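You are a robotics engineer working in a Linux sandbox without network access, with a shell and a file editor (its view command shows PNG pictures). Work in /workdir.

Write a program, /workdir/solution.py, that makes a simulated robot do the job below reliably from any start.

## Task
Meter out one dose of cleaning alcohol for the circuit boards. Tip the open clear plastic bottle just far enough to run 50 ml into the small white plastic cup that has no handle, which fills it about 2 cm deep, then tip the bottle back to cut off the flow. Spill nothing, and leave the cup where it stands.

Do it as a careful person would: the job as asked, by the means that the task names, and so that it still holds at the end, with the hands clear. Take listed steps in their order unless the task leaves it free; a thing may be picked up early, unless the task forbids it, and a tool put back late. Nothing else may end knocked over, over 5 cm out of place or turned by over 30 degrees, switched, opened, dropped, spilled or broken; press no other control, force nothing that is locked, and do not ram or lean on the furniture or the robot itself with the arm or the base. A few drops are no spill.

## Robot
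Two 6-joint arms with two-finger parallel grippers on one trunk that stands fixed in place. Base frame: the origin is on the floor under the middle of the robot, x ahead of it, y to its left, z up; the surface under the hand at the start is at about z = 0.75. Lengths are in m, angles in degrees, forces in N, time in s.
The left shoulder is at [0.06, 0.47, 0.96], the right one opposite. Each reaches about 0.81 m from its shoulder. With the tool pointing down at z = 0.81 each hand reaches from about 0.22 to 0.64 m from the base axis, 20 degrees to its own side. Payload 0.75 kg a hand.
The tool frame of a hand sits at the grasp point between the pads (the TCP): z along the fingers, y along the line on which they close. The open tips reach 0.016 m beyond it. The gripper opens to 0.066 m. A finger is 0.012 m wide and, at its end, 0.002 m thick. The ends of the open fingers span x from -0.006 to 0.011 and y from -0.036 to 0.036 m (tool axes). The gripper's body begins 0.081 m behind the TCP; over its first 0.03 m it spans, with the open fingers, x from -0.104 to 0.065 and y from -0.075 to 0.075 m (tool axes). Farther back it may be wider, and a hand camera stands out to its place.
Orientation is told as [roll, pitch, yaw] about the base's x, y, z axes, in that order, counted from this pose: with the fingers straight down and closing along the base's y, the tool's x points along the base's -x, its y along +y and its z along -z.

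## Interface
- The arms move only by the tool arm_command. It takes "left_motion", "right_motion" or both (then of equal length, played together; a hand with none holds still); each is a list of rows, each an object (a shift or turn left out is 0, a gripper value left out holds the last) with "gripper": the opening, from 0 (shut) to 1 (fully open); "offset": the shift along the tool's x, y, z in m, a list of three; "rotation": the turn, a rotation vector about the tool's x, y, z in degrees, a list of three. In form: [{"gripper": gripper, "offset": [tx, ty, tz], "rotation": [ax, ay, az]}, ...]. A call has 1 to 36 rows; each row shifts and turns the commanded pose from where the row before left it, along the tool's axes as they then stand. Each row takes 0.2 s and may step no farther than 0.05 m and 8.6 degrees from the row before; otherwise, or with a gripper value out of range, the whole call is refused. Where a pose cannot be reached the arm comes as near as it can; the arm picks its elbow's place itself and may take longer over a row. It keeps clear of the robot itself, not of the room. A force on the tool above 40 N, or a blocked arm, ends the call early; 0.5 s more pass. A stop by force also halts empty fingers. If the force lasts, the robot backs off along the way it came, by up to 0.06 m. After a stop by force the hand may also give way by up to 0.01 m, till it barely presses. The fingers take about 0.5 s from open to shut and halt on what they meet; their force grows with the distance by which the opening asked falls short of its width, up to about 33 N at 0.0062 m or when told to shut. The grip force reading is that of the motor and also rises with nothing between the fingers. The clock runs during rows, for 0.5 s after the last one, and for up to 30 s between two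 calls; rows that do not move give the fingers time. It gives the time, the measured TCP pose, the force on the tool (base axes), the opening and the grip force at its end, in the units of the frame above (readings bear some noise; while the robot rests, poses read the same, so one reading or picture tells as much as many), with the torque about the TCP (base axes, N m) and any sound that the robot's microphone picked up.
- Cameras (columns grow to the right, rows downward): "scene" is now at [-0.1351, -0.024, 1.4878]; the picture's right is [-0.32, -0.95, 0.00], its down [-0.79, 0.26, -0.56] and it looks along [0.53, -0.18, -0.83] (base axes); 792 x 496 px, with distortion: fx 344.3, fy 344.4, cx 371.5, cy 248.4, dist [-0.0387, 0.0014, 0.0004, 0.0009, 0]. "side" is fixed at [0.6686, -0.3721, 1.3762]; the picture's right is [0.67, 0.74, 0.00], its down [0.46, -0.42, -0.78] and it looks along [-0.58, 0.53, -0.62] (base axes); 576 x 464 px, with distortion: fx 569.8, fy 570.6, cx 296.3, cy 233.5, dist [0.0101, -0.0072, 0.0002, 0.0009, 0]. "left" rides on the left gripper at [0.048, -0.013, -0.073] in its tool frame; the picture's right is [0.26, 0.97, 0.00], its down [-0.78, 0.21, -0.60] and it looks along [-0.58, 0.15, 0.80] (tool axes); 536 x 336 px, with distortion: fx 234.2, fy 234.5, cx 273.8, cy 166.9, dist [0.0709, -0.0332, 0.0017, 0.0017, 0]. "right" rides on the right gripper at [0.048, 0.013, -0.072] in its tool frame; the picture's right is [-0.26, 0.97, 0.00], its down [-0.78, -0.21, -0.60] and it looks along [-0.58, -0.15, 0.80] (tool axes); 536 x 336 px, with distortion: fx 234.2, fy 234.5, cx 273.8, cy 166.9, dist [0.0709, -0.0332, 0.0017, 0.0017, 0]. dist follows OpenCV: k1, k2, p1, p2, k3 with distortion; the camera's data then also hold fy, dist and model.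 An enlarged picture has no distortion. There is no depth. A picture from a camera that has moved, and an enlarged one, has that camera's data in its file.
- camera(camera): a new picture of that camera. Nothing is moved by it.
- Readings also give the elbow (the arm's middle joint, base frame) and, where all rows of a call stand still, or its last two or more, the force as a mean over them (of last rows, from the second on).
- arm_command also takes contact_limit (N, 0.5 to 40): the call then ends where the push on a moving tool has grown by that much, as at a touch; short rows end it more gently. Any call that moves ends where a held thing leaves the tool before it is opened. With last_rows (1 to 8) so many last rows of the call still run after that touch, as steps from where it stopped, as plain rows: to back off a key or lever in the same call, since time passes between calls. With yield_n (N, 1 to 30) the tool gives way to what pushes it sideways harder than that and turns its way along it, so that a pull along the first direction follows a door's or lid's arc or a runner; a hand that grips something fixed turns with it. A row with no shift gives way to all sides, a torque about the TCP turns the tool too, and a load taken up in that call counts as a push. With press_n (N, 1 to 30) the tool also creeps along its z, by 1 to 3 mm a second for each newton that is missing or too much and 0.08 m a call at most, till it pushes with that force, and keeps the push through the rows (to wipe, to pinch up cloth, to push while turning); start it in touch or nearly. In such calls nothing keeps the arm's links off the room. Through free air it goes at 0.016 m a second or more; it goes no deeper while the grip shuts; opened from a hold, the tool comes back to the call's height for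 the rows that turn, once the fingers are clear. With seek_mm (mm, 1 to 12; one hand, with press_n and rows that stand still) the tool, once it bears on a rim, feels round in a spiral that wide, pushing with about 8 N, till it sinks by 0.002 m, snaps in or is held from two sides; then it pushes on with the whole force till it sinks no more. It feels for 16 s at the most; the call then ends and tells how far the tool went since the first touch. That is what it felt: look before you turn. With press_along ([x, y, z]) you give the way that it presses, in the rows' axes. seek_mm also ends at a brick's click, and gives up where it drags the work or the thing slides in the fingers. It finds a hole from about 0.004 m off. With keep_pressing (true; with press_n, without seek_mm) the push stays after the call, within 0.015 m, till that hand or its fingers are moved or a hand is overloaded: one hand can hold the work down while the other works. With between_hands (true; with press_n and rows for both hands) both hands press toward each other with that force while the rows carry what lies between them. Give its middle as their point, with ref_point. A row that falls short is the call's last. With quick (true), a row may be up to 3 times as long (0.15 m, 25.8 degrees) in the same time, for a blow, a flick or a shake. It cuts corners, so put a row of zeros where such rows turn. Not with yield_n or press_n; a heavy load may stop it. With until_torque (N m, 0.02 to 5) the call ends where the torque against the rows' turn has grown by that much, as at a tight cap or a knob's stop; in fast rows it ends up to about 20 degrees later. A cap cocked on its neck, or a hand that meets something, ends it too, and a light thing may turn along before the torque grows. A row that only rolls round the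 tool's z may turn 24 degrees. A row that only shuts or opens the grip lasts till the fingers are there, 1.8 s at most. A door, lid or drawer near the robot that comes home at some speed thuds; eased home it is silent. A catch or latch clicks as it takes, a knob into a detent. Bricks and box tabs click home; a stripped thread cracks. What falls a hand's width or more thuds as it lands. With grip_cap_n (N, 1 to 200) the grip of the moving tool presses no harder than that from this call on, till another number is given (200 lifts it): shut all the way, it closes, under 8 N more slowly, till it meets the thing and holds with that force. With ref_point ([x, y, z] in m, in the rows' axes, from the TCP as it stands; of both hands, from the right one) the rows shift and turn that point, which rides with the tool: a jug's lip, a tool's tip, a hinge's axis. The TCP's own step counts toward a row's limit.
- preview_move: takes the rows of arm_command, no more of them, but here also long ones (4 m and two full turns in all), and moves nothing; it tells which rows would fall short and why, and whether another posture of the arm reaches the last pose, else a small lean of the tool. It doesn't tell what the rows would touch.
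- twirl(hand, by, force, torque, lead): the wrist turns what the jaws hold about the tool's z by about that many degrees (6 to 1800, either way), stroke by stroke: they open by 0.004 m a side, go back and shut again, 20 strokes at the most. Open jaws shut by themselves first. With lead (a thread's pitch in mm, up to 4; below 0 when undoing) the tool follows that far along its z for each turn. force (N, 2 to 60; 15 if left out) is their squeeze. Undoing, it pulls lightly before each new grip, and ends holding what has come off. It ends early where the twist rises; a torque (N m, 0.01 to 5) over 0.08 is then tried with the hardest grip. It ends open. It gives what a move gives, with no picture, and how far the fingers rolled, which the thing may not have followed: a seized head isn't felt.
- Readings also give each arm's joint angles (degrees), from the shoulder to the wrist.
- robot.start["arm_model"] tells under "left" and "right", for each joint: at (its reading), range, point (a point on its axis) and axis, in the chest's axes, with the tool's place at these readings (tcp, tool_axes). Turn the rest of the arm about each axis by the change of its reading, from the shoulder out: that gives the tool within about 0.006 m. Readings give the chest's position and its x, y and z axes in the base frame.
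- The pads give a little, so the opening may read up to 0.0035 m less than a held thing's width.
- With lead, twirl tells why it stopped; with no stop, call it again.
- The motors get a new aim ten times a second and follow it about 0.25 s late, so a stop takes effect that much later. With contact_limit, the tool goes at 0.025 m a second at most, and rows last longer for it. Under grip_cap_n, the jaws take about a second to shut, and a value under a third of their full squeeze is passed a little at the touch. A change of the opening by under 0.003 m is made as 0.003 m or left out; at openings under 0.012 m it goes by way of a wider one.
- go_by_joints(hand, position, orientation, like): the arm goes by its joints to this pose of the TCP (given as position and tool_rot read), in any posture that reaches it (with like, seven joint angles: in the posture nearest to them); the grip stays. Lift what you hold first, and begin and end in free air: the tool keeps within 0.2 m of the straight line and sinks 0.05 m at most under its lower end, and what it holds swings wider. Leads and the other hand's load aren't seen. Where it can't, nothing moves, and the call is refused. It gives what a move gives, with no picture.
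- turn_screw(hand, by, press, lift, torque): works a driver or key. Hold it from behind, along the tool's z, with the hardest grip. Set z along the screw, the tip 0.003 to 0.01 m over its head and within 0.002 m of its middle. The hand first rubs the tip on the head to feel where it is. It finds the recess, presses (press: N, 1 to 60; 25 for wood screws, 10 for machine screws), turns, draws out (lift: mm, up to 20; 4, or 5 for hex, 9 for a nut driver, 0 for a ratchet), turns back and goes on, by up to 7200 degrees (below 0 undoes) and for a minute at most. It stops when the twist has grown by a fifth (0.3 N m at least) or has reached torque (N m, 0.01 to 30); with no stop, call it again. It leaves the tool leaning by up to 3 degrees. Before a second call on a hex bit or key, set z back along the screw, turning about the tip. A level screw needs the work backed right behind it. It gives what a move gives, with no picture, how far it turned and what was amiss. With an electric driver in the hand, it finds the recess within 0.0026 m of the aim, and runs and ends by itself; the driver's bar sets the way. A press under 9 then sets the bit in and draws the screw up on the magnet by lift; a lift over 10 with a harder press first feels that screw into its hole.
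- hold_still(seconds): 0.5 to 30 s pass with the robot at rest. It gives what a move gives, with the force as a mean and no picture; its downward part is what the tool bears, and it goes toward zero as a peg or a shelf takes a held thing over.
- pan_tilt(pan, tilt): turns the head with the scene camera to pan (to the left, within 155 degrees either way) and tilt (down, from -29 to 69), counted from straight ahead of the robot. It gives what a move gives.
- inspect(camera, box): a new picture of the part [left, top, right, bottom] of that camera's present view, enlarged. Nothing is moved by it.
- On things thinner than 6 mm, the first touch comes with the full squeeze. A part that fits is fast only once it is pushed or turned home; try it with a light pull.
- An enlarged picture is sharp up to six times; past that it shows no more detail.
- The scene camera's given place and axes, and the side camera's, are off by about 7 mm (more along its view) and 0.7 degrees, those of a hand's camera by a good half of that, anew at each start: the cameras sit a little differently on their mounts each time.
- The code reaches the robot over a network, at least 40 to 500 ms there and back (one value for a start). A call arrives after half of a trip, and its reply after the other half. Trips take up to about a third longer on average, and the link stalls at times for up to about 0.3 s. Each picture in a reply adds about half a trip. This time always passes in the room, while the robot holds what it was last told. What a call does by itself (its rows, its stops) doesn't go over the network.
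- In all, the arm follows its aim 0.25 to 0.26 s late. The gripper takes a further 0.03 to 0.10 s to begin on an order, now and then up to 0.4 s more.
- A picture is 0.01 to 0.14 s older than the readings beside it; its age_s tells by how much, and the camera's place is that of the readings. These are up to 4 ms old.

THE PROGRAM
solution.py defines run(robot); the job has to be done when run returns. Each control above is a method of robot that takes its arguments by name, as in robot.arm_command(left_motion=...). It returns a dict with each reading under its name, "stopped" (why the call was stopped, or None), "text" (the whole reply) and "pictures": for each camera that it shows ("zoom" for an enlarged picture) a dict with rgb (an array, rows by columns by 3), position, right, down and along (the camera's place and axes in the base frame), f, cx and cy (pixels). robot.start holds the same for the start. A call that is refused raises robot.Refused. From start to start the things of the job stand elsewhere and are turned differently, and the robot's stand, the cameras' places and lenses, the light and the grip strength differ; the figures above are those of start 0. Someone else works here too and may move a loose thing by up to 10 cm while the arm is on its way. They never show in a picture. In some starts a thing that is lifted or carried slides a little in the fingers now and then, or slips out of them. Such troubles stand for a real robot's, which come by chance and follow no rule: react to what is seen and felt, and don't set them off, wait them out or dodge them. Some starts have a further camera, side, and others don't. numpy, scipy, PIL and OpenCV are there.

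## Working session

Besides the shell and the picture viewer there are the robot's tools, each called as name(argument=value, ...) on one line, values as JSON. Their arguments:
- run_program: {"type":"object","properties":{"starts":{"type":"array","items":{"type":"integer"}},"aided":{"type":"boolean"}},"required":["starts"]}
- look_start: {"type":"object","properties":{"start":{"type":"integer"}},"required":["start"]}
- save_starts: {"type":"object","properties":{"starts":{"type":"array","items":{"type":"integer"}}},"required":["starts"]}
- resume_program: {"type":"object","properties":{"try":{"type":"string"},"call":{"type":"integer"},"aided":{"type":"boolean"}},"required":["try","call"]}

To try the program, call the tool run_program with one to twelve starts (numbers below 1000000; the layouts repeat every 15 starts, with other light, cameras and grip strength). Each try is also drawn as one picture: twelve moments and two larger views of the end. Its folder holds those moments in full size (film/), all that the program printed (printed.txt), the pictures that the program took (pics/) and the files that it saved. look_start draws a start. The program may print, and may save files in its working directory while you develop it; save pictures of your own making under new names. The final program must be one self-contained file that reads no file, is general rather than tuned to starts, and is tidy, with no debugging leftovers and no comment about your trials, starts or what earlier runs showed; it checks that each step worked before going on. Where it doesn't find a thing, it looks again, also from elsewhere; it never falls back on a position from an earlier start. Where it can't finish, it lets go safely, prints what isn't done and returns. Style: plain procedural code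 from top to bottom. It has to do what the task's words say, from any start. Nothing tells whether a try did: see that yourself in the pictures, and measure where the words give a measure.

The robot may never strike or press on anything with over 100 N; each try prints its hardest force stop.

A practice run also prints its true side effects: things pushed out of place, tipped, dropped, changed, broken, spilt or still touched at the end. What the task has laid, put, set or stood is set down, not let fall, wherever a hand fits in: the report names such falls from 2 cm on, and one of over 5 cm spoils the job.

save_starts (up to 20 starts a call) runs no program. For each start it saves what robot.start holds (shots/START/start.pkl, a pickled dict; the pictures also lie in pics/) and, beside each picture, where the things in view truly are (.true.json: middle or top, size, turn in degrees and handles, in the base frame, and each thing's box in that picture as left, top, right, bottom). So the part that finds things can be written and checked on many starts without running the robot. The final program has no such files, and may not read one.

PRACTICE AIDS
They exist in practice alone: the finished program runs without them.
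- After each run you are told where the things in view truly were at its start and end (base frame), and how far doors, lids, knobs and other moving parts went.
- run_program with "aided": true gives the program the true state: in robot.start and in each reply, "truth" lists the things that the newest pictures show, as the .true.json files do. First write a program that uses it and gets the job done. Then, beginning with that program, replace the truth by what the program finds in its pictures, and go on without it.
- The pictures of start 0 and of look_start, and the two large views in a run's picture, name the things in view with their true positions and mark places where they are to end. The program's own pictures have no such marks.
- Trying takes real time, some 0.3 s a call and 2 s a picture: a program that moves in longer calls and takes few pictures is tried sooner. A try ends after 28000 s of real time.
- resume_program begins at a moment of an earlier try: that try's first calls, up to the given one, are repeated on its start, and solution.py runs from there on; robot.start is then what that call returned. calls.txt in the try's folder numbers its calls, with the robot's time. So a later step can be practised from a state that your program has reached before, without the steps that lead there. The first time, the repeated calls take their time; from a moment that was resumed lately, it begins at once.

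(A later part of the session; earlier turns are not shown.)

run_program(starts=[0,3,6,7,10], aided=true)

```text
start 0: the program ran to its end; ended at 110 s after 108 calls; force stops 0; side effects: none; picture: runs/011_start0/film.png
truly, at the start (base frame, m): alcohol bottle middle [0.4, -0.102, 0.819], turned 129.0 degrees; weighing cup middle [0.35, 0.078, 0.778], turned 63.0 degrees; lid middle [0.4, -0.3, 0.758], turned -90.0 degrees; tester bay spring contact middle [0.542, -0.006, 0.772], slid to -0.0 (shut 0.0, open 0.002); rechargeable cell middle [0.567, 0.073, 0.761], turned -106.0 degrees; cell charger middle [0.575, -0.135, 0.764], turned -95.0 degrees; rechargeable cell middle [0.575, 0.127, 0.761], turned -104.0 degrees; rechargeable cell middle [0.574, 0.097, 0.761], turned -100.0 degrees; test button middle [0.577, -0.039, 0.769], slid to -0.0 (shut 0.0, open 0.003); cell tray middle [0.576, 0.112, 0.755], turned -101.0 degrees; rechargeable cell middle [0.587, 0.15, 0.761], turned -97.0 degrees; pliers middle [0.55, 0.275, 0.758], turned -76.0 degrees; cell tester middle [0.582, -0.018, 0.764], turned -81.0 degrees; charger switch middle [0.61, -0.172, 0.774], turned to -0.0 degrees (shut 0.0, open 40.0); steel dish middle [0.582, -0.27, 0.766], turned -90.0 degrees; mug middle [0.66, 0.25, 0.797], turned -50.0 degrees
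truly, at the end (base frame, m): alcohol bottle middle [0.401, -0.105, 0.819], turned 135.0 degrees; weighing cup middle [0.35, 0.078, 0.778], turned 63.0 degrees; wide clear box lid middle [0.375, 0.631, 0.928], turned -89.0 degrees; lid middle [0.4, -0.3, 0.758], turned -90.0 degrees; wide clear box middle [0.374, 0.631, 0.85], turned -89.0 degrees; keypad double zero key middle [0.544, 0.402, 0.77], slid to -0.0 (shut 0.0, open 0.003); keypad dot key middle [0.544, 0.421, 0.77], slid to -0.0 (shut 0.0, open 0.003); keypad zero key middle [0.543, 0.45, 0.77], slid to -0.0 (shut 0.0, open 0.003); circuit board middle [0.555, -0.395, 0.762], turned -86.0 degrees; pliers middle [0.55, 0.275, 0.758], turned -76.0 degrees; keypad ok key middle [0.563, 0.403, 0.77], slid to -0.0 (shut 0.0, open 0.003); keypad three key middle [0.563, 0.422, 0.77], slid to -0.0 (shut 0.0, open 0.003); forward arrow key middle [0.543, 0.483, 0.77], slid to -0.0 (shut 0.0, open 0.003); keypad two key middle [0.563, 0.441, 0.77], slid to -0.0 (shut 0.0, open 0.003); keypad one key middle [0.562, 0.46, 0.77], slid to -0.0 (shut 0.0, open 0.003); down arrow key middle [0.543, 0.502, 0.77], slid to -0.0 (shut 0.0, open 0.003)
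truly, parts that move: tester bay spring contact slides from 0 (shut) to 2 (open) mm: -0 at the start, -0 to -0 on the way, -0 at the end; test button slides from 0 (shut) to 3 (open) mm: -0 at the start, -0 to -0 on the way, -0 at the end; charger switch turns from 0 (shut) to 40 (open) degrees: -0 at the start, -0 to -0 on the way, -0 at the end; keypad double zero key slides from 0 (shut) to 3 (open) mm: -0 at the start, -0 to -0 on the way, -0 at the end; keypad dot key slides from 0 (shut) to 3 (open) mm: -0 at the start, -0 to -0 on the way, -0 at the end; keypad zero key slides from 0 (shut) to 3 (open) mm: -0 at the start, -0 to -0 on the way, -0 at the end; keypad ok key slides from 0 (shut) to 3 (open) mm: -0 at the start, -0 to -0 on the way, -0 at the end; keypad three key slides from 0 (shut) to 3 (open) mm: -0 at the start, -0 to -0 on the way, -0 at the end

start 3: the program ran to its end; ended at 212 s after 186 calls; force stops 0; side effects: none; picture: runs/011_start3/film.png
truly, at the start (base frame, m): alcohol bottle middle [0.361, -0.04, 0.819], turned -159.0 degrees; weighing cup middle [0.449, 0.135, 0.778], turned 59.0 degrees; lid middle [0.4, -0.25, 0.758], turned -90.0 degrees; cell charger middle [0.575, -0.085, 0.764], turned -95.0 degrees; test button middle [0.577, 0.011, 0.769], slid to -0.0 (shut 0.0, open 0.003); cell tester middle [0.582, 0.032, 0.764], turned -81.0 degrees; charger switch middle [0.61, -0.122, 0.774], turned to -0.0 degrees (shut 0.0, open 40.0); steel dish middle [0.582, -0.22, 0.766], turned -90.0 degrees; rechargeable cell middle [0.567, 0.123, 0.761], turned -106.0 degrees; rechargeable cell middle [0.574, 0.147, 0.761], turned -100.0 degrees; rechargeable cell middle [0.575, 0.177, 0.761],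 turned -104.0 degrees; cell tray middle [0.576, 0.162, 0.755], turned -101.0 degrees; rechargeable cell middle [0.587, 0.2, 0.761], turned -97.0 degrees; pliers middle [0.55, 0.325, 0.758], turned -76.0 degrees; circuit board middle [0.555, -0.345, 0.762], turned -86.0 degrees; kitchen scale tare button middle [0.7, -0.029, 0.769], slid to -0.0 (shut 0.0, open 0.002)
truly, at the end (base frame, m): alcohol bottle middle [0.365, -0.05, 0.819], turned -159.0 degrees; weighing cup middle [0.449, 0.135, 0.778], turned 59.0 degrees; lid middle [0.4, -0.25, 0.758], turned -90.0 degrees; wide clear box lid middle [0.375, 0.681, 0.928], turned -89.0 degrees; pliers middle [0.55, 0.325, 0.758], turned -76.0 degrees; keypad double zero key middle [0.544, 0.452, 0.77], slid to -0.0 (shut 0.0, open 0.003); circuit board middle [0.555, -0.345, 0.762], turned -86.0 degrees; keypad dot key middle [0.544, 0.471, 0.77], slid to -0.0 (shut 0.0, open 0.003); keypad ok key middle [0.563, 0.453, 0.77], slid to -0.0 (shut 0.0, open 0.003); keypad zero key middle [0.543, 0.5, 0.77], slid to -0.0 (shut 0.0, open 0.003); keypad three key middle [0.563, 0.472, 0.77], slid to -0.0 (shut 0.0, open 0.003); keypad two key middle [0.563, 0.491, 0.77], slid to -0.0 (shut 0.0, open 0.003); wide clear box middle [0.374, 0.681, 0.85], turned -89.0 degrees; keypad equals key middle [0.582, 0.453, 0.77], slid to -0.0 (shut 0.0, open 0.003); forward arrow key middle [0.543, 0.533, 0.77], slid to -0.0 (shut 0.0, open 0.003); keypad one key middle [0.562, 0.51, 0.77], slid to -0.0 (shut 0.0, open 0.003)
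truly, parts that move: test button slides from 0 (shut) to 3 (open) mm: -0 at the start, -0 to -0 on the way, -0 at the end; charger switch turns from 0 (shut) to 40 (open) degrees: -0 at the start, -0 to -0 on the way, -0 at the end; kitchen scale tare button slides from 0 (shut) to 2 (open) mm: -0 at the start, -0 to -0 on the way, -0 at the end; keypad double zero key slides from 0 (shut) to 3 (open) mm: -0 at the start, -0 to -0 on the way, -0 at the end; keypad dot key slides from 0 (shut) to 3 (open) mm: -0 at the start, -0 to -0 on the way, -0 at the end; keypad ok key slides from 0 (shut) to 3 (open) mm: -0 at the start, -0 to -0 on the way, -0 at the end; keypad zero key slides from 0 (shut) to 3 (open) mm: -0 at the start, -0 to -0 on the way, -0 at the end; keypad three key slides from 0 (shut) to 3 (open) mm: -0 at the start, -0 to -0 on the way, -0 at the end
Starting over: the bottle can't be made out in the hand.
Starting over: the bottle can't be made out in the hand.

start 6: the program ran to its end; ended at 124 s after 106 calls; force stops 0; side effects: none; picture: runs/011_start6/film.png
truly, at the start (base frame, m): alcohol bottle middle [0.241, -0.202, 0.819], turned 147.0 degrees; weighing cup middle [0.283, 0.118, 0.778], turned -143.0 degrees; lid middle [0.35, -0.3, 0.758], turned -90.0 degrees; rechargeable cell middle [0.517, 0.073, 0.761], turned -106.0 degrees; rechargeable cell middle [0.524, 0.097, 0.761], turned -100.0 degrees; rechargeable cell middle [0.525, 0.127, 0.761], turned -104.0 degrees; cell tray middle [0.526, 0.112, 0.755], turned -101.0 degrees; rechargeable cell middle [0.537, 0.15, 0.761], turned -97.0 degrees; test button middle [0.527, -0.039, 0.769], slid to -0.0 (shut 0.0, open 0.003); cell charger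 middle [0.525, -0.135, 0.764], turned -95.0 degrees; cell tester middle [0.532, -0.018, 0.764], turned -81.0 degrees; charger switch middle [0.56, -0.172, 0.774], turned to -0.0 degrees (shut 0.0, open 40.0); steel dish middle [0.532, -0.27, 0.766], turned -90.0 degrees; pliers middle [0.5, 0.275, 0.758], turned -76.0 degrees
truly, at the end (base frame, m): alcohol bottle middle [0.241, -0.204, 0.819], turned 148.0 degrees; weighing cup middle [0.283, 0.118, 0.778], turned -143.0 degrees; wide clear box lid middle [0.325, 0.631, 0.928], turned -89.0 degrees; lid middle [0.35, -0.3, 0.758], turned -90.0 degrees; keypad double zero key middle [0.494, 0.402, 0.77], slid to -0.0 (shut 0.0, open 0.003); keypad dot key middle [0.494, 0.421, 0.77], slid to -0.0 (shut 0.0, open 0.003); keypad zero key middle [0.493, 0.45, 0.77], slid to -0.0 (shut 0.0, open 0.003); circuit board middle [0.505, -0.395, 0.762], turned -86.0 degrees; keypad ok key middle [0.513, 0.403, 0.77], slid to -0.0 (shut 0.0, open 0.003); pliers middle [0.5, 0.275, 0.758], turned -76.0 degrees; keypad three key middle [0.513, 0.422, 0.77], slid to -0.0 (shut 0.0, open 0.003); keypad two key middle [0.513, 0.441, 0.77], slid to -0.0 (shut 0.0, open 0.003); forward arrow key middle [0.493, 0.483, 0.77], slid to -0.0 (shut 0.0, open 0.003); wide clear box middle [0.324, 0.631, 0.85], turned -89.0 degrees; keypad one key middle [0.512, 0.46, 0.77], slid to -0.0 (shut 0.0, open 0.003); keypad equals key middle [0.532, 0.403, 0.77], slid to -0.0 (shut 0.0, open 0.003)
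truly, parts that move: test button slides from 0 (shut) to 3 (open) mm: -0 at the start, -0 to -0 on the way, -0 at the end; charger switch turns from 0 (shut) to 40 (open) degrees: -0 at the start, -0 to -0 on the way, -0 at the end; keypad double zero key slides from 0 (shut) to 3 (open) mm: -0 at the start, -0 to -0 on the way, -0 at the end; keypad dot key slides from 0 (shut) to 3 (open) mm: -0 at the start, -0 to -0 on the way, -0 at the end; keypad zero key slides from 0 (shut) to 3 (open) mm: -0 at the start, -0 to -0 on the way, -0 at the end; keypad ok key slides from 0 (shut) to 3 (open) mm: -0 at the start, -0 to -0 on the way, -0 at the end; keypad three key slides from 0 (shut) to 3 (open) mm: -0 at the start, -0 to -0 on the way, -0 at the end; keypad two key slides from 0 (shut) to 3 (open) mm: -0 at the start, -0 to -0 on the way, -0 at the end

start 7: the program crashed; ended at 135 s after 124 calls; force stops 2, the hardest at 42 N; side effects: alcohol tipped; spilled 27 ml or g; alcohol is still touched; something was spilt; picture: runs/011_start7/film.png
truly, at the start (base frame, m): alcohol bottle middle [0.487, -0.14, 0.819], turned 160.0 degrees; weighing cup middle [0.46, 0.114, 0.778], turned 61.0 degrees; lid middle [0.45, -0.25, 0.758], turned -90.0 degrees; second charger bay spring contact middle [0.585, -0.108, 0.772], slid to -0.0 (shut 0.0, open 0.002); rechargeable cell middle [0.617, 0.123, 0.761], turned -106.0 degrees; rechargeable cell middle [0.624, 0.147, 0.761], turned -100.0 degrees; rechargeable cell middle [0.625, 0.176, 0.761], turned -104.0 degrees; cell tray middle [0.626, 0.161, 0.755], turned -101.0 degrees; rechargeable cell middle [0.637, 0.199, 0.761], turned -97.0 degrees; test button middle [0.627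, 0.011, 0.769], slid to -0.0 (shut 0.0, open 0.003); cell tester middle [0.632, 0.032, 0.764], turned -81.0 degrees; cell charger middle [0.625, -0.085, 0.764], turned -95.0 degrees; pliers middle [0.6, 0.325, 0.758], turned -76.0 degrees; steel dish middle [0.632, -0.22, 0.766], turned -90.0 degrees; charger switch middle [0.66, -0.122, 0.774], turned to -0.0 degrees (shut 0.0, open 40.0)
truly, at the end (base frame, m): alcohol bottle middle [0.37, -0.039, 0.778], turned -55.0 degrees; weighing cup middle [0.475, 0.115, 0.778], turned 62.0 degrees; second charger bay spring contact middle [0.585, -0.108, 0.772], slid to -0.0 (shut 0.0, open 0.002); cell charger middle [0.625, -0.085, 0.764], turned -95.0 degrees; test button middle [0.627, 0.011, 0.769], slid to -0.0 (shut 0.0, open 0.003); cell tester middle [0.632, 0.032, 0.764], turned -81.0 degrees; rechargeable cell middle [0.617, 0.123, 0.761], turned -106.0 degrees; charger switch middle [0.66, -0.122, 0.774], turned to -0.0 degrees (shut 0.0, open 40.0); steel dish middle [0.632, -0.22, 0.766], turned -90.0 degrees; rechargeable cell middle [0.624, 0.147, 0.761], turned -100.0 degrees; cell tray middle [0.626, 0.161, 0.755], turned -101.0 degrees; rechargeable cell middle [0.625, 0.176, 0.761], turned -104.0 degrees; wide clear box lid middle [0.425, 0.681, 0.928], turned -89.0 degrees; rechargeable cell middle [0.637, 0.199, 0.761], turned -97.0 degrees; circuit board middle [0.605, -0.345, 0.762], turned -86.0 degrees; pliers middle [0.6, 0.325, 0.758], turned -76.0 degrees
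truly, parts that move: second charger bay spring contact slides from 0 (shut) to 2 (open) mm: -0 at the start, -0 to -0 on the way, -0 at the end; test button slides from 0 (shut) to 3 (open) mm: -0 at the start, -0 to -0 on the way, -0 at the end; charger switch turns from 0 (shut) to 40 (open) degrees: -0 at the start, -0 to -0 on the way, -0 at the end; keypad double zero key slides from 0 (shut) to 3 (open) mm: -0 at the start, -0 to -0 on the way, -0 at the end; keypad dot key slides from 0 (shut) to 3 (open) mm: -0 at the start, -0 to -0 on the way, -0 at the end; keypad zero key slides from 0 (shut) to 3 (open) mm: -0 at the start, -0 to -0 on the way, -0 at the end; keypad ok key slides from 0 (shut) to 3 (open) mm: -0 at the start, -0 to -0 on the way, -0 at the end; keypad three key slides from 0 (shut) to 3 (open) mm: -0 at the start, -0 to -0 on the way, -0 at the end
Starting over: the left arm was stopped (stopped in row 10 (left hand): the held thing left the tool; the commanded pose is now the measured one).
Starting over: the right arm was stopped (stopped in row 3 (right hand): the force on the tool passed its limit at 40 N (the readings are from after the stop); the commanded pose is now the measured one).
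Traceback (most recent call last):
  File "solution.py", line 987, in run
    try: _run(_Spy(robot))
         ~~~~^^^^^^^^^^^^^
  File "solution.py", line 923, in run
    tidy_up(bot, plan)
    ~~~~~~~^^^^^^^^^^^
  File "solution.py", line 901, in tidy_up
    put_back(bot, plan)
    ~~~~~~~~^^^^^^^^^^^
  File "solution.py", line 941, in g
    r = f(*a, **k); after(r, *a, **k); return r
  File "solution.py", line 773, in put_back
    steer(bot, hand, grip_for(plan, plan["held"], foot + 0.025 * UP, axis), 0.012)
    ~~~~~^^^^^^^^^^^^^^^^^^^^^^^^^^^^^^^^^^^^^^^^^^^^^^^^^^^^^^^^^^^^^^^^^^^^^^^^^
  File "solution.py", line 187, in steer
    move(bot, hand, (goal[0] + pose[0] - now[0], pose[1] @ now[1].T @ goal[1]), step, turn)
    ~~~~^^^^^^^^^^^^^^^^^^^^^^^^^^^^^^^^^^^^^^^^^^^^^^^^^^^^^^^^^^^^^^^^^^^^^^^^^^^^^^^^^^^
  File "solution.py", line 170, in move
    play(bot, hand, line(bot["goal"][hand], pose, step, turn))
    ~~~~^^^^^^^^^^^^^^^^^^^^^^^^^^^^^^^^^^^^^^^^^^^^^^^^^^^^^^
  File "solution.py", line 165, in play
    raise Trouble(f"the {hand} arm was stopped ({reply['stopped']})")
<run_path>.Trouble: the right arm was stopped (stopped in row 34 (right hand): the force on the tool passed its limit at 42 N (the readings are from after the stop); the commanded pose is now the measured one)

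start 10: the program crashed; ended at 12 s after 8 calls; force stops 0; side effects: none; picture: runs/011_start10/film.png
truly, at the start (base frame, m): alcohol bottle middle [0.47, -0.149, 0.819], turned -143.0 degrees; weighing cup middle [0.487, 0.184, 0.778], turned -46.0 degrees; lid middle [0.45, -0.25, 0.758], turned -90.0 degrees; first charger bay spring contact middle [0.59, -0.056, 0.772], slid to -0.0 (shut 0.0, open 0.002)
truly, at the end (base frame, m): alcohol bottle middle [0.47, -0.149, 0.819], turned -143.0 degrees; weighing cup middle [0.487, 0.184, 0.778], turned -46.0 degrees; lid middle [0.45, -0.25, 0.758], turned -90.0 degrees; wide clear box lid middle [0.425, 0.681, 0.928], turned -89.0 degrees; pliers middle [0.6, 0.325, 0.758], turned -76.0 degrees; keypad double zero key middle [0.594, 0.452, 0.77], slid to -0.0 (shut 0.0, open 0.003); circuit board middle [0.605, -0.345, 0.762], turned -86.0 degrees; wide clear box middle [0.424, 0.681, 0.85], turned -89.0 degrees; keypad dot key middle [0.594, 0.471, 0.77], slid to -0.0 (shut 0.0, open 0.003); keypad zero key middle [0.593, 0.5, 0.77], slid to -0.0 (shut 0.0, open 0.003); keypad ok key middle [0.613, 0.453, 0.77], slid to -0.0 (shut 0.0, open 0.003); keypad three key middle [0.613, 0.472, 0.77], slid to -0.0 (shut 0.0, open 0.003); keypad two key middle [0.613, 0.491, 0.77], slid to -0.0 (shut 0.0, open 0.003); forward arrow key middle [0.593, 0.533, 0.77], slid to -0.0 (shut 0.0, open 0.003); keypad equals key middle [0.632, 0.453, 0.77], slid to -0.0 (shut 0.0, open 0.003)
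truly, parts that move: first charger bay spring contact slides from 0 (shut) to 2 (open) mm: -0 at the start, -0 to -0 on the way, -0 at the end; keypad double zero key slides from 0 (shut) to 3 (open) mm: -0 at the start, -0 to -0 on the way, -0 at the end; keypad dot key slides from 0 (shut) to 3 (open) mm: -0 at the start, -0 to -0 on the way, -0 at the end; keypad zero key slides from 0 (shut) to 3 (open) mm: -0 at the start, -0 to -0 on the way, -0 at the end; keypad ok key slides from 0 (shut) to 3 (open) mm: -0 at the start, -0 to -0 on the way, -0 at the end; keypad three key slides from 0 (shut) to 3 (open) mm: -0 at the start, -0 to -0 on the way, -0 at the end; keypad two key slides from 0 (shut) to 3 (open) mm: -0 at the start, -0 to -0 on the way, -0 at the end; forward arrow key slides from 0 (shut) to 3 (open) mm: -0 at the start, -0 to -0 on the way, -0 at the end
Traceback (most recent call last):
  File "solution.py", line 987, in run
    try: _run(_Spy(robot))
         ~~~~^^^^^^^^^^^^^
  File "solution.py", line 917, in run
    plan = make_plan(bot["arm"], *find_things(bot))
  File "solution.py", line 941, in g
    r = f(*a, **k); after(r, *a, **k); return r
  File "solution.py", line 632, in make_plan
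    raise Trouble("no hand can reach both the bottle and the cup")
<run_path>.Trouble: no hand can reach both the bottle and the cup
```

```bash
cd /workdir; for s in 0 3 6 7 10; do grep -h "TEXT\|plan\|watch\|put" runs/011_start$s/log.txt | cut -c1-160; grep -h "grip z" runs/011_start$s/log.txt | awk '{printf "%s ",$4}'; echo $(grep -c "bottle tool" runs/011_start$s/log.txt) looks; grep " lip " runs/011_start$s/log.txt | sed 's/array//g; s/[()]//g; s/  */ /g; s/fix.*\] \([0-9]* .ERR\)/\1/' | awk 'NR<3||NR%10==0'; done
```

```text
  9.0 plan {'hand': 'left', 'azimuth': -90, 'toward': -45, 'twist': 30}
 42.5 watch turn [ 0.5 -3.3  0. ] off [-19.5  -6.9  -3.2] 0.90
101.7 put [-0.9 -1.9  1.1] [-2.7 -1.6  6.8]
58.4 58.4 58.4 62.1 8 looks
 46.4 lip 0 tilt 40.0 [-10.9, -17.1, -7.1], [-0.4, 1.1, 0.3] 0.66 39 'ERR', [ 1.3, 3.6, -0.3], '38.9'
 48.1 lip 1 tilt 40.0 [-5.1, -3.7, -1.3], [ 0.3, 0.5, -0.2] 0.64 40 'ERR', [ 0.7, 3.2, -0.6], '39.5'
 61.8 lip 9 tilt 80.0 [-2.1, 5. , -2.6], [-0.3, 1.2, 1.9] 0.65 80 'ERR', [ 1.4, 2.3, -0.3], '78.8'
 71.7 lip 19 tilt 90.0 [ 0.7, -1.4, 1.7], [-0. , -0.3, 1. ] 0.66 90 'ERR', [ 0.3, 2.6, -0.6], '90.3'
 78.5 lip 29 tilt 97.0 [ 0.2, -0.3, 0.9], [0.3, 1.4, 2.5] 0.48 97 'ERR', [ 0.3, 4.1, -2.5], '95.6'
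 10.2 plan {'hand': 'left', 'azimuth': -80, 'toward': -45, 'twist': 30}
 49.2 put [ 0.6 -3.2  0.1] [ 2.4 -0.2  5.6]
 56.9 plan {'hand': 'left', 'azimuth': -80, 'toward': -45, 'twist': 30}
 98.0 put [-0.4 -3.6 -1.1] [1.7 1.2 3.3]
105.8 plan {'hand': 'left', 'azimuth': -80, 'toward': -45, 'twist': 30}
140.0 watch turn [-0.7 -1.5  0. ] off [  5.1 -10.4  -4.3] 0.98
205.0 put [-0.9 -1.3 -1.4] [3.1 2.5 2.6]
57.6 57.6 57.7 57.4 57.4 57.3 58.4 58.4 52.8 58.5 25 looks
144.2 lip 0 tilt 40.0 [ 20.9, -23.2, -4.5], [ 1.7, -2. , -1.4] 0.68 43 'ERR', [-1.1, 3.8, -2.9], '42.1'
146.6 lip 1 tilt 40.0 [ 3.4, -3. , -1.7], [ 0.5, -1.3, -0.4] 0.73 42 'ERR', [-0.7, 2.1, -1.5], '41.3'
161.7 lip 9 tilt 80.0 [-0.3, 1.6, -2.9], [-0.2, -0.4, 0.9] 0.63 80 'ERR', [ 1. , 0.3, -0.1], '80.4'
173.3 lip 19 tilt 90.0 [-0.1, 0.8, -1. ], [-0. , -0.5, 1.2] 0.61 90 'ERR', [-0.2, 0.7, -0.6], '90.5'
181.5 lip 29 tilt 97.0 None 0.38 fix [ 1.5 -25.5 -10.4] [-1.1 -3.4 -1.3] 98 None
 10.8 plan {'hand': 'left', 'azimuth': -110, 'toward': -75, 'twist': 30}
 47.2 watch turn [ 0.3 -3.4  0. ] off [-9.6 -4.3 -3.4] 0.95
114.8 put [ 0.3 -1.  -0.5] [-0.2 -0.5  8.5]
57.9 57.9 58.0 58.1 7 looks
 51.3 lip 0 tilt 40.0 [-10.3, 0.1, -9.2], [-0.9, 2.5, 0.7] 0.59 37 'ERR', [-1.3, 3. , -0.5], '37.5'
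 54.8 lip 1 tilt 58.0 [-3.9, 1.4, -3.4], [ 0.2, 0.9, -0.3] 0.63 57 'ERR', [-1.3, 2.1, -0.5], '57.1'
 67.7 lip 9 tilt 80.0 [-1.4, 1.6, -0.1], [-0.1, -0.1, 0.8] 0.72 80 'ERR', [-0. , 2.7, -1.1], '80.1'
 79.0 lip 19 tilt 90.0 [-1.1, 1.2, 0.9], [-0. , -0.1, 1.1] 0.55 90 'ERR', [-0.5, 2.7, -0.9], '90.1'
 87.1 lip 29 tilt 97.0 [-1.7, 2.5, 0.6], [ 0.1, -0.2, 1.2] 0.57 97 'ERR', [-0.6, 3.2, -0.3], '97.2'
  9.5 plan {'hand': 'left', 'azimuth': -70, 'toward': -45, 'twist': 30}
 33.0 TEXT ["left joints allow a turn about the tool's z of: [110.0, -240.0]", 'stopped in row 10 (left hand): the held thing left the tool; the commanded pose 
 35.3 put [-1.8  0.9 80.3] [-0.1  0.1 -0.3]
 45.2 plan {'hand': 'right', 'azimuth': 10, 'toward': -15, 'twist': -45}
 78.2 watch turn [-0.1  0.8  0. ] off [19.4 -0.4 -3.3] 0.87
 99.0 TEXT ['right hand out of reach, approached as far as the arm can: row 1 (row 1: joint 2 at its end (1 is at the shoulder); short by 0.003 m and 1.0 degree
100.3 TEXT ['right hand out of reach, approached as far as the arm can: row 2 (row 2: joint 2 at its end (1 is at the shoulder); short by 0.003 m and 1.0 degree
101.3 TEXT ['right hand out of reach, approached as far as the arm can: row 1 (row 1: joint 2 at its end (1 is at the shoulder); short by 0.003 m and 1.0 degree
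102.4 TEXT ['right hand out of reach, approached as far as the arm can: row 1 (row 1: joint 2 at its end (1 is at the shoulder); short by 0.005 m and 1.0 degree
104.7 TEXT ['right hand out of reach, approached as far as the arm can: row 1 (row 1: joint 2 at its end (1 is at the shoulder); short by 0.005 m and 1.0 degree
118.9 TEXT ['right hand out of reach, approached as far as the arm can: row 1 (row 1: joint 2 at its end (1 is at the shoulder); short by 0.005 m and 1.0 degree
121.1 TEXT ["right joints allow a turn about the tool's z of: [130.0, -210.0]", 'stops so far: 1, the hardest at 40 N', 'stopped in row 3 (right hand): the forc
121.9 TEXT ['right hand out of reach, approached as far as the arm can: row 1 (row 1: joint 2 at its end (1 is at the shoulder); short by 0.041 m and 4.0 degree
134.7 TEXT ["right joints allow a turn about the tool's z of: [90.0, -260.0]", 'stops so far: 2, the hardest at 42 N', 'stopped in row 34 (right hand): the forc
57.6 58.3 58.3 60.2 65.5 14 looks
 82.7 lip 0 tilt 40.0 [25.9, 13.8, 11.9], [-2.4, 1.9, 2. ] 0.75 39 'ERR', [0. , 5.8, 0.1], '38.2'
 85.0 lip 1 tilt 40.0 [ 9.5, 5.5, -4.5], [-3. , 2.7, 2.5] 0.78 38 'ERR', [1.3, 4.9, 0.8], '37.5'
100.3 lip 9 tilt 80.0 [ 2.2, 6.3, -1.9], [-0.4, 5.1, 2.2] 0.68 75 'ERR', [-0.1, 4.5, 0.3], '74.9'
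111.3 lip 19 tilt 90.0 None 0.36 fix [39.5 21.6 -6.1] [-4.4 5.1 5.6] 81 None
118.9 lip 29 tilt 97.0 None 0.30 fix [ 43.6 27.2 -10.7] [-4.4 5.1 5.6] 84 None
0 looks
```

```bash
cd /workdir/src; wc -l *; cat a_head.py
```

```text
  189 a_head.py
  261 b_vis.py
    1 build.sh
  185 c_plan.py
  229 d_steps.py
   63 dbg.py
   17 e_pour.py
   44 f_run.py
   15 x_grip.py
 1004 total
"""Meter one dose of alcohol from the open bottle into the white cup.

One hand grips the bottle and tips it about its lip. The camera of the other
hand watches where the lip is and how high the liquid stands in the cup.
Lengths are in m, angles in degrees, volumes in ml.
"""
import cv2
import numpy as np
from scipy.ndimage import gaussian_filter1d, map_coordinates
from scipy.optimize import least_squares
from scipy.spatial.transform import Rotation

DOSE = 50.0
TABLE = 0.75
UP = np.array([0.0, 0.0, 1.0])
OTHER = {"left": "right", "right": "left"}
SIDE = {"left": 1, "right": -1}

# The cup: a cone. Radii and heights over its foot.
CUP_FOOT_R, CUP_RIM_R, CUP_H = 0.0302, 0.040, 0.0548
CUP_FLOOR_R, CUP_FLOOR_Z, CUP_MOUTH_R = 0.0272, 0.0028, 0.0367

# The bottle: a label with a blue stripe at its top, and a blue ring on the neck.
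BOTTLE_R, BOTTLE_H, MOUTH_R = 0.0283, 0.138, 0.012
LABEL_Z, STRIPE_Z = 0.0278, (0.0759, 0.0831)
RING_R, RING_Z, RING_TUBE = 0.0132, 0.1207, 0.0014

# The grip: its height on the bottle, the hand's pitch, where the bottle's axis
# crosses the pads (tool frame), and the squeeze in N.
GRIP_Z, GRIP_PITCH, GRIP_POINT, GRIP_FORCE = 0.053, 25.0, np.array([0.004, 0.0, 0.004]), 30.0
# How far back the hand begins its approach, and how high it carries the bottle.
STANDOFF, CARRY = 0.09, 0.10
# The share of a thing's edges that a picture must bear out.
SURE = 0.45


class Trouble(Exception):
    """A step did not work."""


# ---------------------------------------------------------------- geometry

def unit(v):
    return v / np.linalg.norm(v, axis=-1, keepdims=True)


def rx(angle):
    c, s = np.cos(np.radians(angle)), np.sin(np.radians(angle))
    return np.array([[1, 0, 0], [0, c, -s], [0, s, c]])


def ry(angle):
    c, s = np.cos(np.radians(angle)), np.sin(np.radians(angle))
    return np.array([[c, 0, s], [0, 1, 0], [-s, 0, c]])


def rz(angle):
    c, s = np.cos(np.radians(angle)), np.sin(np.radians(angle))
    return np.array([[c, -s, 0], [s, c, 0], [0, 0, 1]])


def turn_by(vector):
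    return Rotation.from_rotvec(vector, degrees=True).as_matrix()


def turn_of(matrix):
    return Rotation.from_matrix(matrix).as_rotvec(degrees=True)


def angle_between(a, b):
    return np.degrees(np.arccos(np.clip(a @ b, -1, 1)))


def turn_onto(a, b):
    """The least rotation that takes the direction a to b."""
    normal = np.cross(a, b)
    return turn_by(normal / (np.linalg.norm(normal) + 1e-12) * angle_between(a, b))


def aim(azimuth, pitch):
    """Tool axes with the fingers along that azimuth, pitched down, closing level."""
    return rz(azimuth) @ ry(pitch + 90)


def line(start, end, step, turn):
    """Poses (position, axes) in even steps from after start up to end."""
    shift, spin = end[0] - start[0], turn_of(start[1].T @ end[1])
    count = int(max(np.linalg.norm(shift) / step, np.linalg.norm(spin) / turn)) + 1
    return [(start[0] + shift * k / count, start[1] @ turn_by(spin * k / count))
            for k in range(1, count + 1)]


# ---------------------------------------------------------------- the arms

def arm_sizes(start, hand):
    model = start["arm_model"][hand]
    points = np.array(model["point"])
    upper = points[3] - points[1]
    return {"shoulder": points[1] + start["chest position"],
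            "upper": np.linalg.norm(upper),
            "fore": np.linalg.norm(points[5] - points[3]),
            "hand": np.linalg.norm(model["tcp"] - points[5]),
            "raise": model["at"][1] + np.degrees(np.arcsin(unit(upper)[2]))}


def links(arm, joints):
    """The elbow, the wrist and the tool's pose at these six joint angles."""
    swing, lift, bend, roll, flex, spin = joints
    elbow = arm["shoulder"] + (rz(swing) @ ry(lift - arm["raise"]))[:, 0] * arm["upper"]
    fore = rz(swing) @ ry(lift + bend - 90)
    wrist = elbow + fore[:, 0] * arm["fore"]
    axes = fore @ rx(roll) @ ry(flex) @ rx(spin) @ ry(90)
    return elbow, wrist, (wrist + axes[:, 2] * arm["hand"], axes)


def joints_for(arm, pose):
    """Joint angles for a tool pose (elbow up, wrist flexed forward), and the reach to spare."""
    a, b = arm["upper"], arm["fore"]
    reach = pose[0] - pose[1][:, 2] * arm["hand"] - arm["shoulder"]
    length = np.linalg.norm(reach)
    swing = np.degrees(np.arctan2(reach[1], reach[0]))
    rise = np.degrees(np.arcsin(reach[2] / length))
    at_shoulder, at_wrist = np.degrees(np.arccos(np.clip(
        [(a * a + length ** 2 - b * b) / (2 * a * length),
         (b * b + length ** 2 - a * a) / (2 * b * length)], -1, 1)))
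    lift, slope = arm["raise"] - rise - at_shoulder, at_wrist - rise
    m = (rz(swing) @ ry(slope)).T @ pose[1] @ ry(-90)
    roll, flex, spin = np.degrees([np.arctan2(m[1, 0], -m[2, 0]), np.arccos(np.clip(m[0, 0], -1, 1)),
                                   np.arctan2(m[0, 1], m[0, 2])])
    return np.array([swing, lift, slope + 90 - lift, roll, flex, spin]), a + b - length


def sweep(arm, start, end, step):
    """Poses after start up to end, with each joint turning evenly, by step at most."""
    first, last = joints_for(arm, start)[0], joints_for(arm, end)[0]
    count = int(np.max(np.abs(last - first) / [0.5, 0.5, 0.5, 1, 1, 1]) / step) + 1
    return [links(arm, first + (last - first) * k / count)[2] for k in range(1, count + 1)]


def park_pose(hand):
    """High and to the side, out of the scene camera's way."""
    return np.array([0.30, 0.36 * SIDE[hand], TABLE + 0.31]), aim(-25 * SIDE[hand], 90)


def pose_of(reply, hand):
    axes = Rotation.from_euler("xyz", reply[hand + "_tool_rot"], degrees=True).as_matrix()
    return np.array(reply[hand + "_position"]), axes @ ry(180)


def play(bot, hand, poses, gripper=None, **options):
    """Command these poses, one a row. bot["goal"] follows what has been commanded."""
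    rows, (position, axes) = [], bot["goal"][hand]
    for pose in poses:
        rows.append({"offset": (axes.T @ (pose[0] - position)).tolist(),
                     "rotation": turn_of(axes.T @ pose[1]).tolist()})
        if gripper is not None:
            rows[-1]["gripper"] = gripper
        position, axes = pose
    for first in range(0, len(rows), 36):
        reply = bot["robot"].arm_command(**{hand + "_motion": rows[first:first + 36]}, **options)
        bot["read"] = {each: pose_of(reply, each) for each in OTHER}
        bot["gap"][hand] = reply[hand + "_finger_gap"]
        if reply["stopped"]:
            bot["goal"] = dict(bot["read"])
            raise Trouble(f"the {hand} arm was stopped ({reply['stopped']})")
        bot["goal"][hand] = poses[min(first + 36, len(poses)) - 1]


def move(bot, hand, pose, step=0.02, turn=5.0):
    play(bot, hand, line(bot["goal"][hand], pose, step, turn))


def swing_to(bot, hand, pose):
    """Take an empty hand a long way through free air, and check that it got there."""
    poses, last = [], bot["goal"][hand]
    for between in sweep(bot["arm"][hand], last, pose, 5.0):
        poses += line(last, between, 0.04, 8.0)
        last = between
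    play(bot, hand, poses)
    if np.linalg.norm(bot["read"][hand][0] - pose[0]) > 0.05:
        raise Trouble(f"the {hand} hand did not get where it was sent")


def steer(bot, hand, pose, step=0.01, turn=2.0):
    """Move by the difference between the pose that is read and this one, which makes up for sag."""
    now, goal = bot["read"][hand], bot["goal"][hand]
    move(bot, hand, (goal[0] + pose[0] - now[0], pose[1] @ now[1].T @ goal[1]), step, turn)
```

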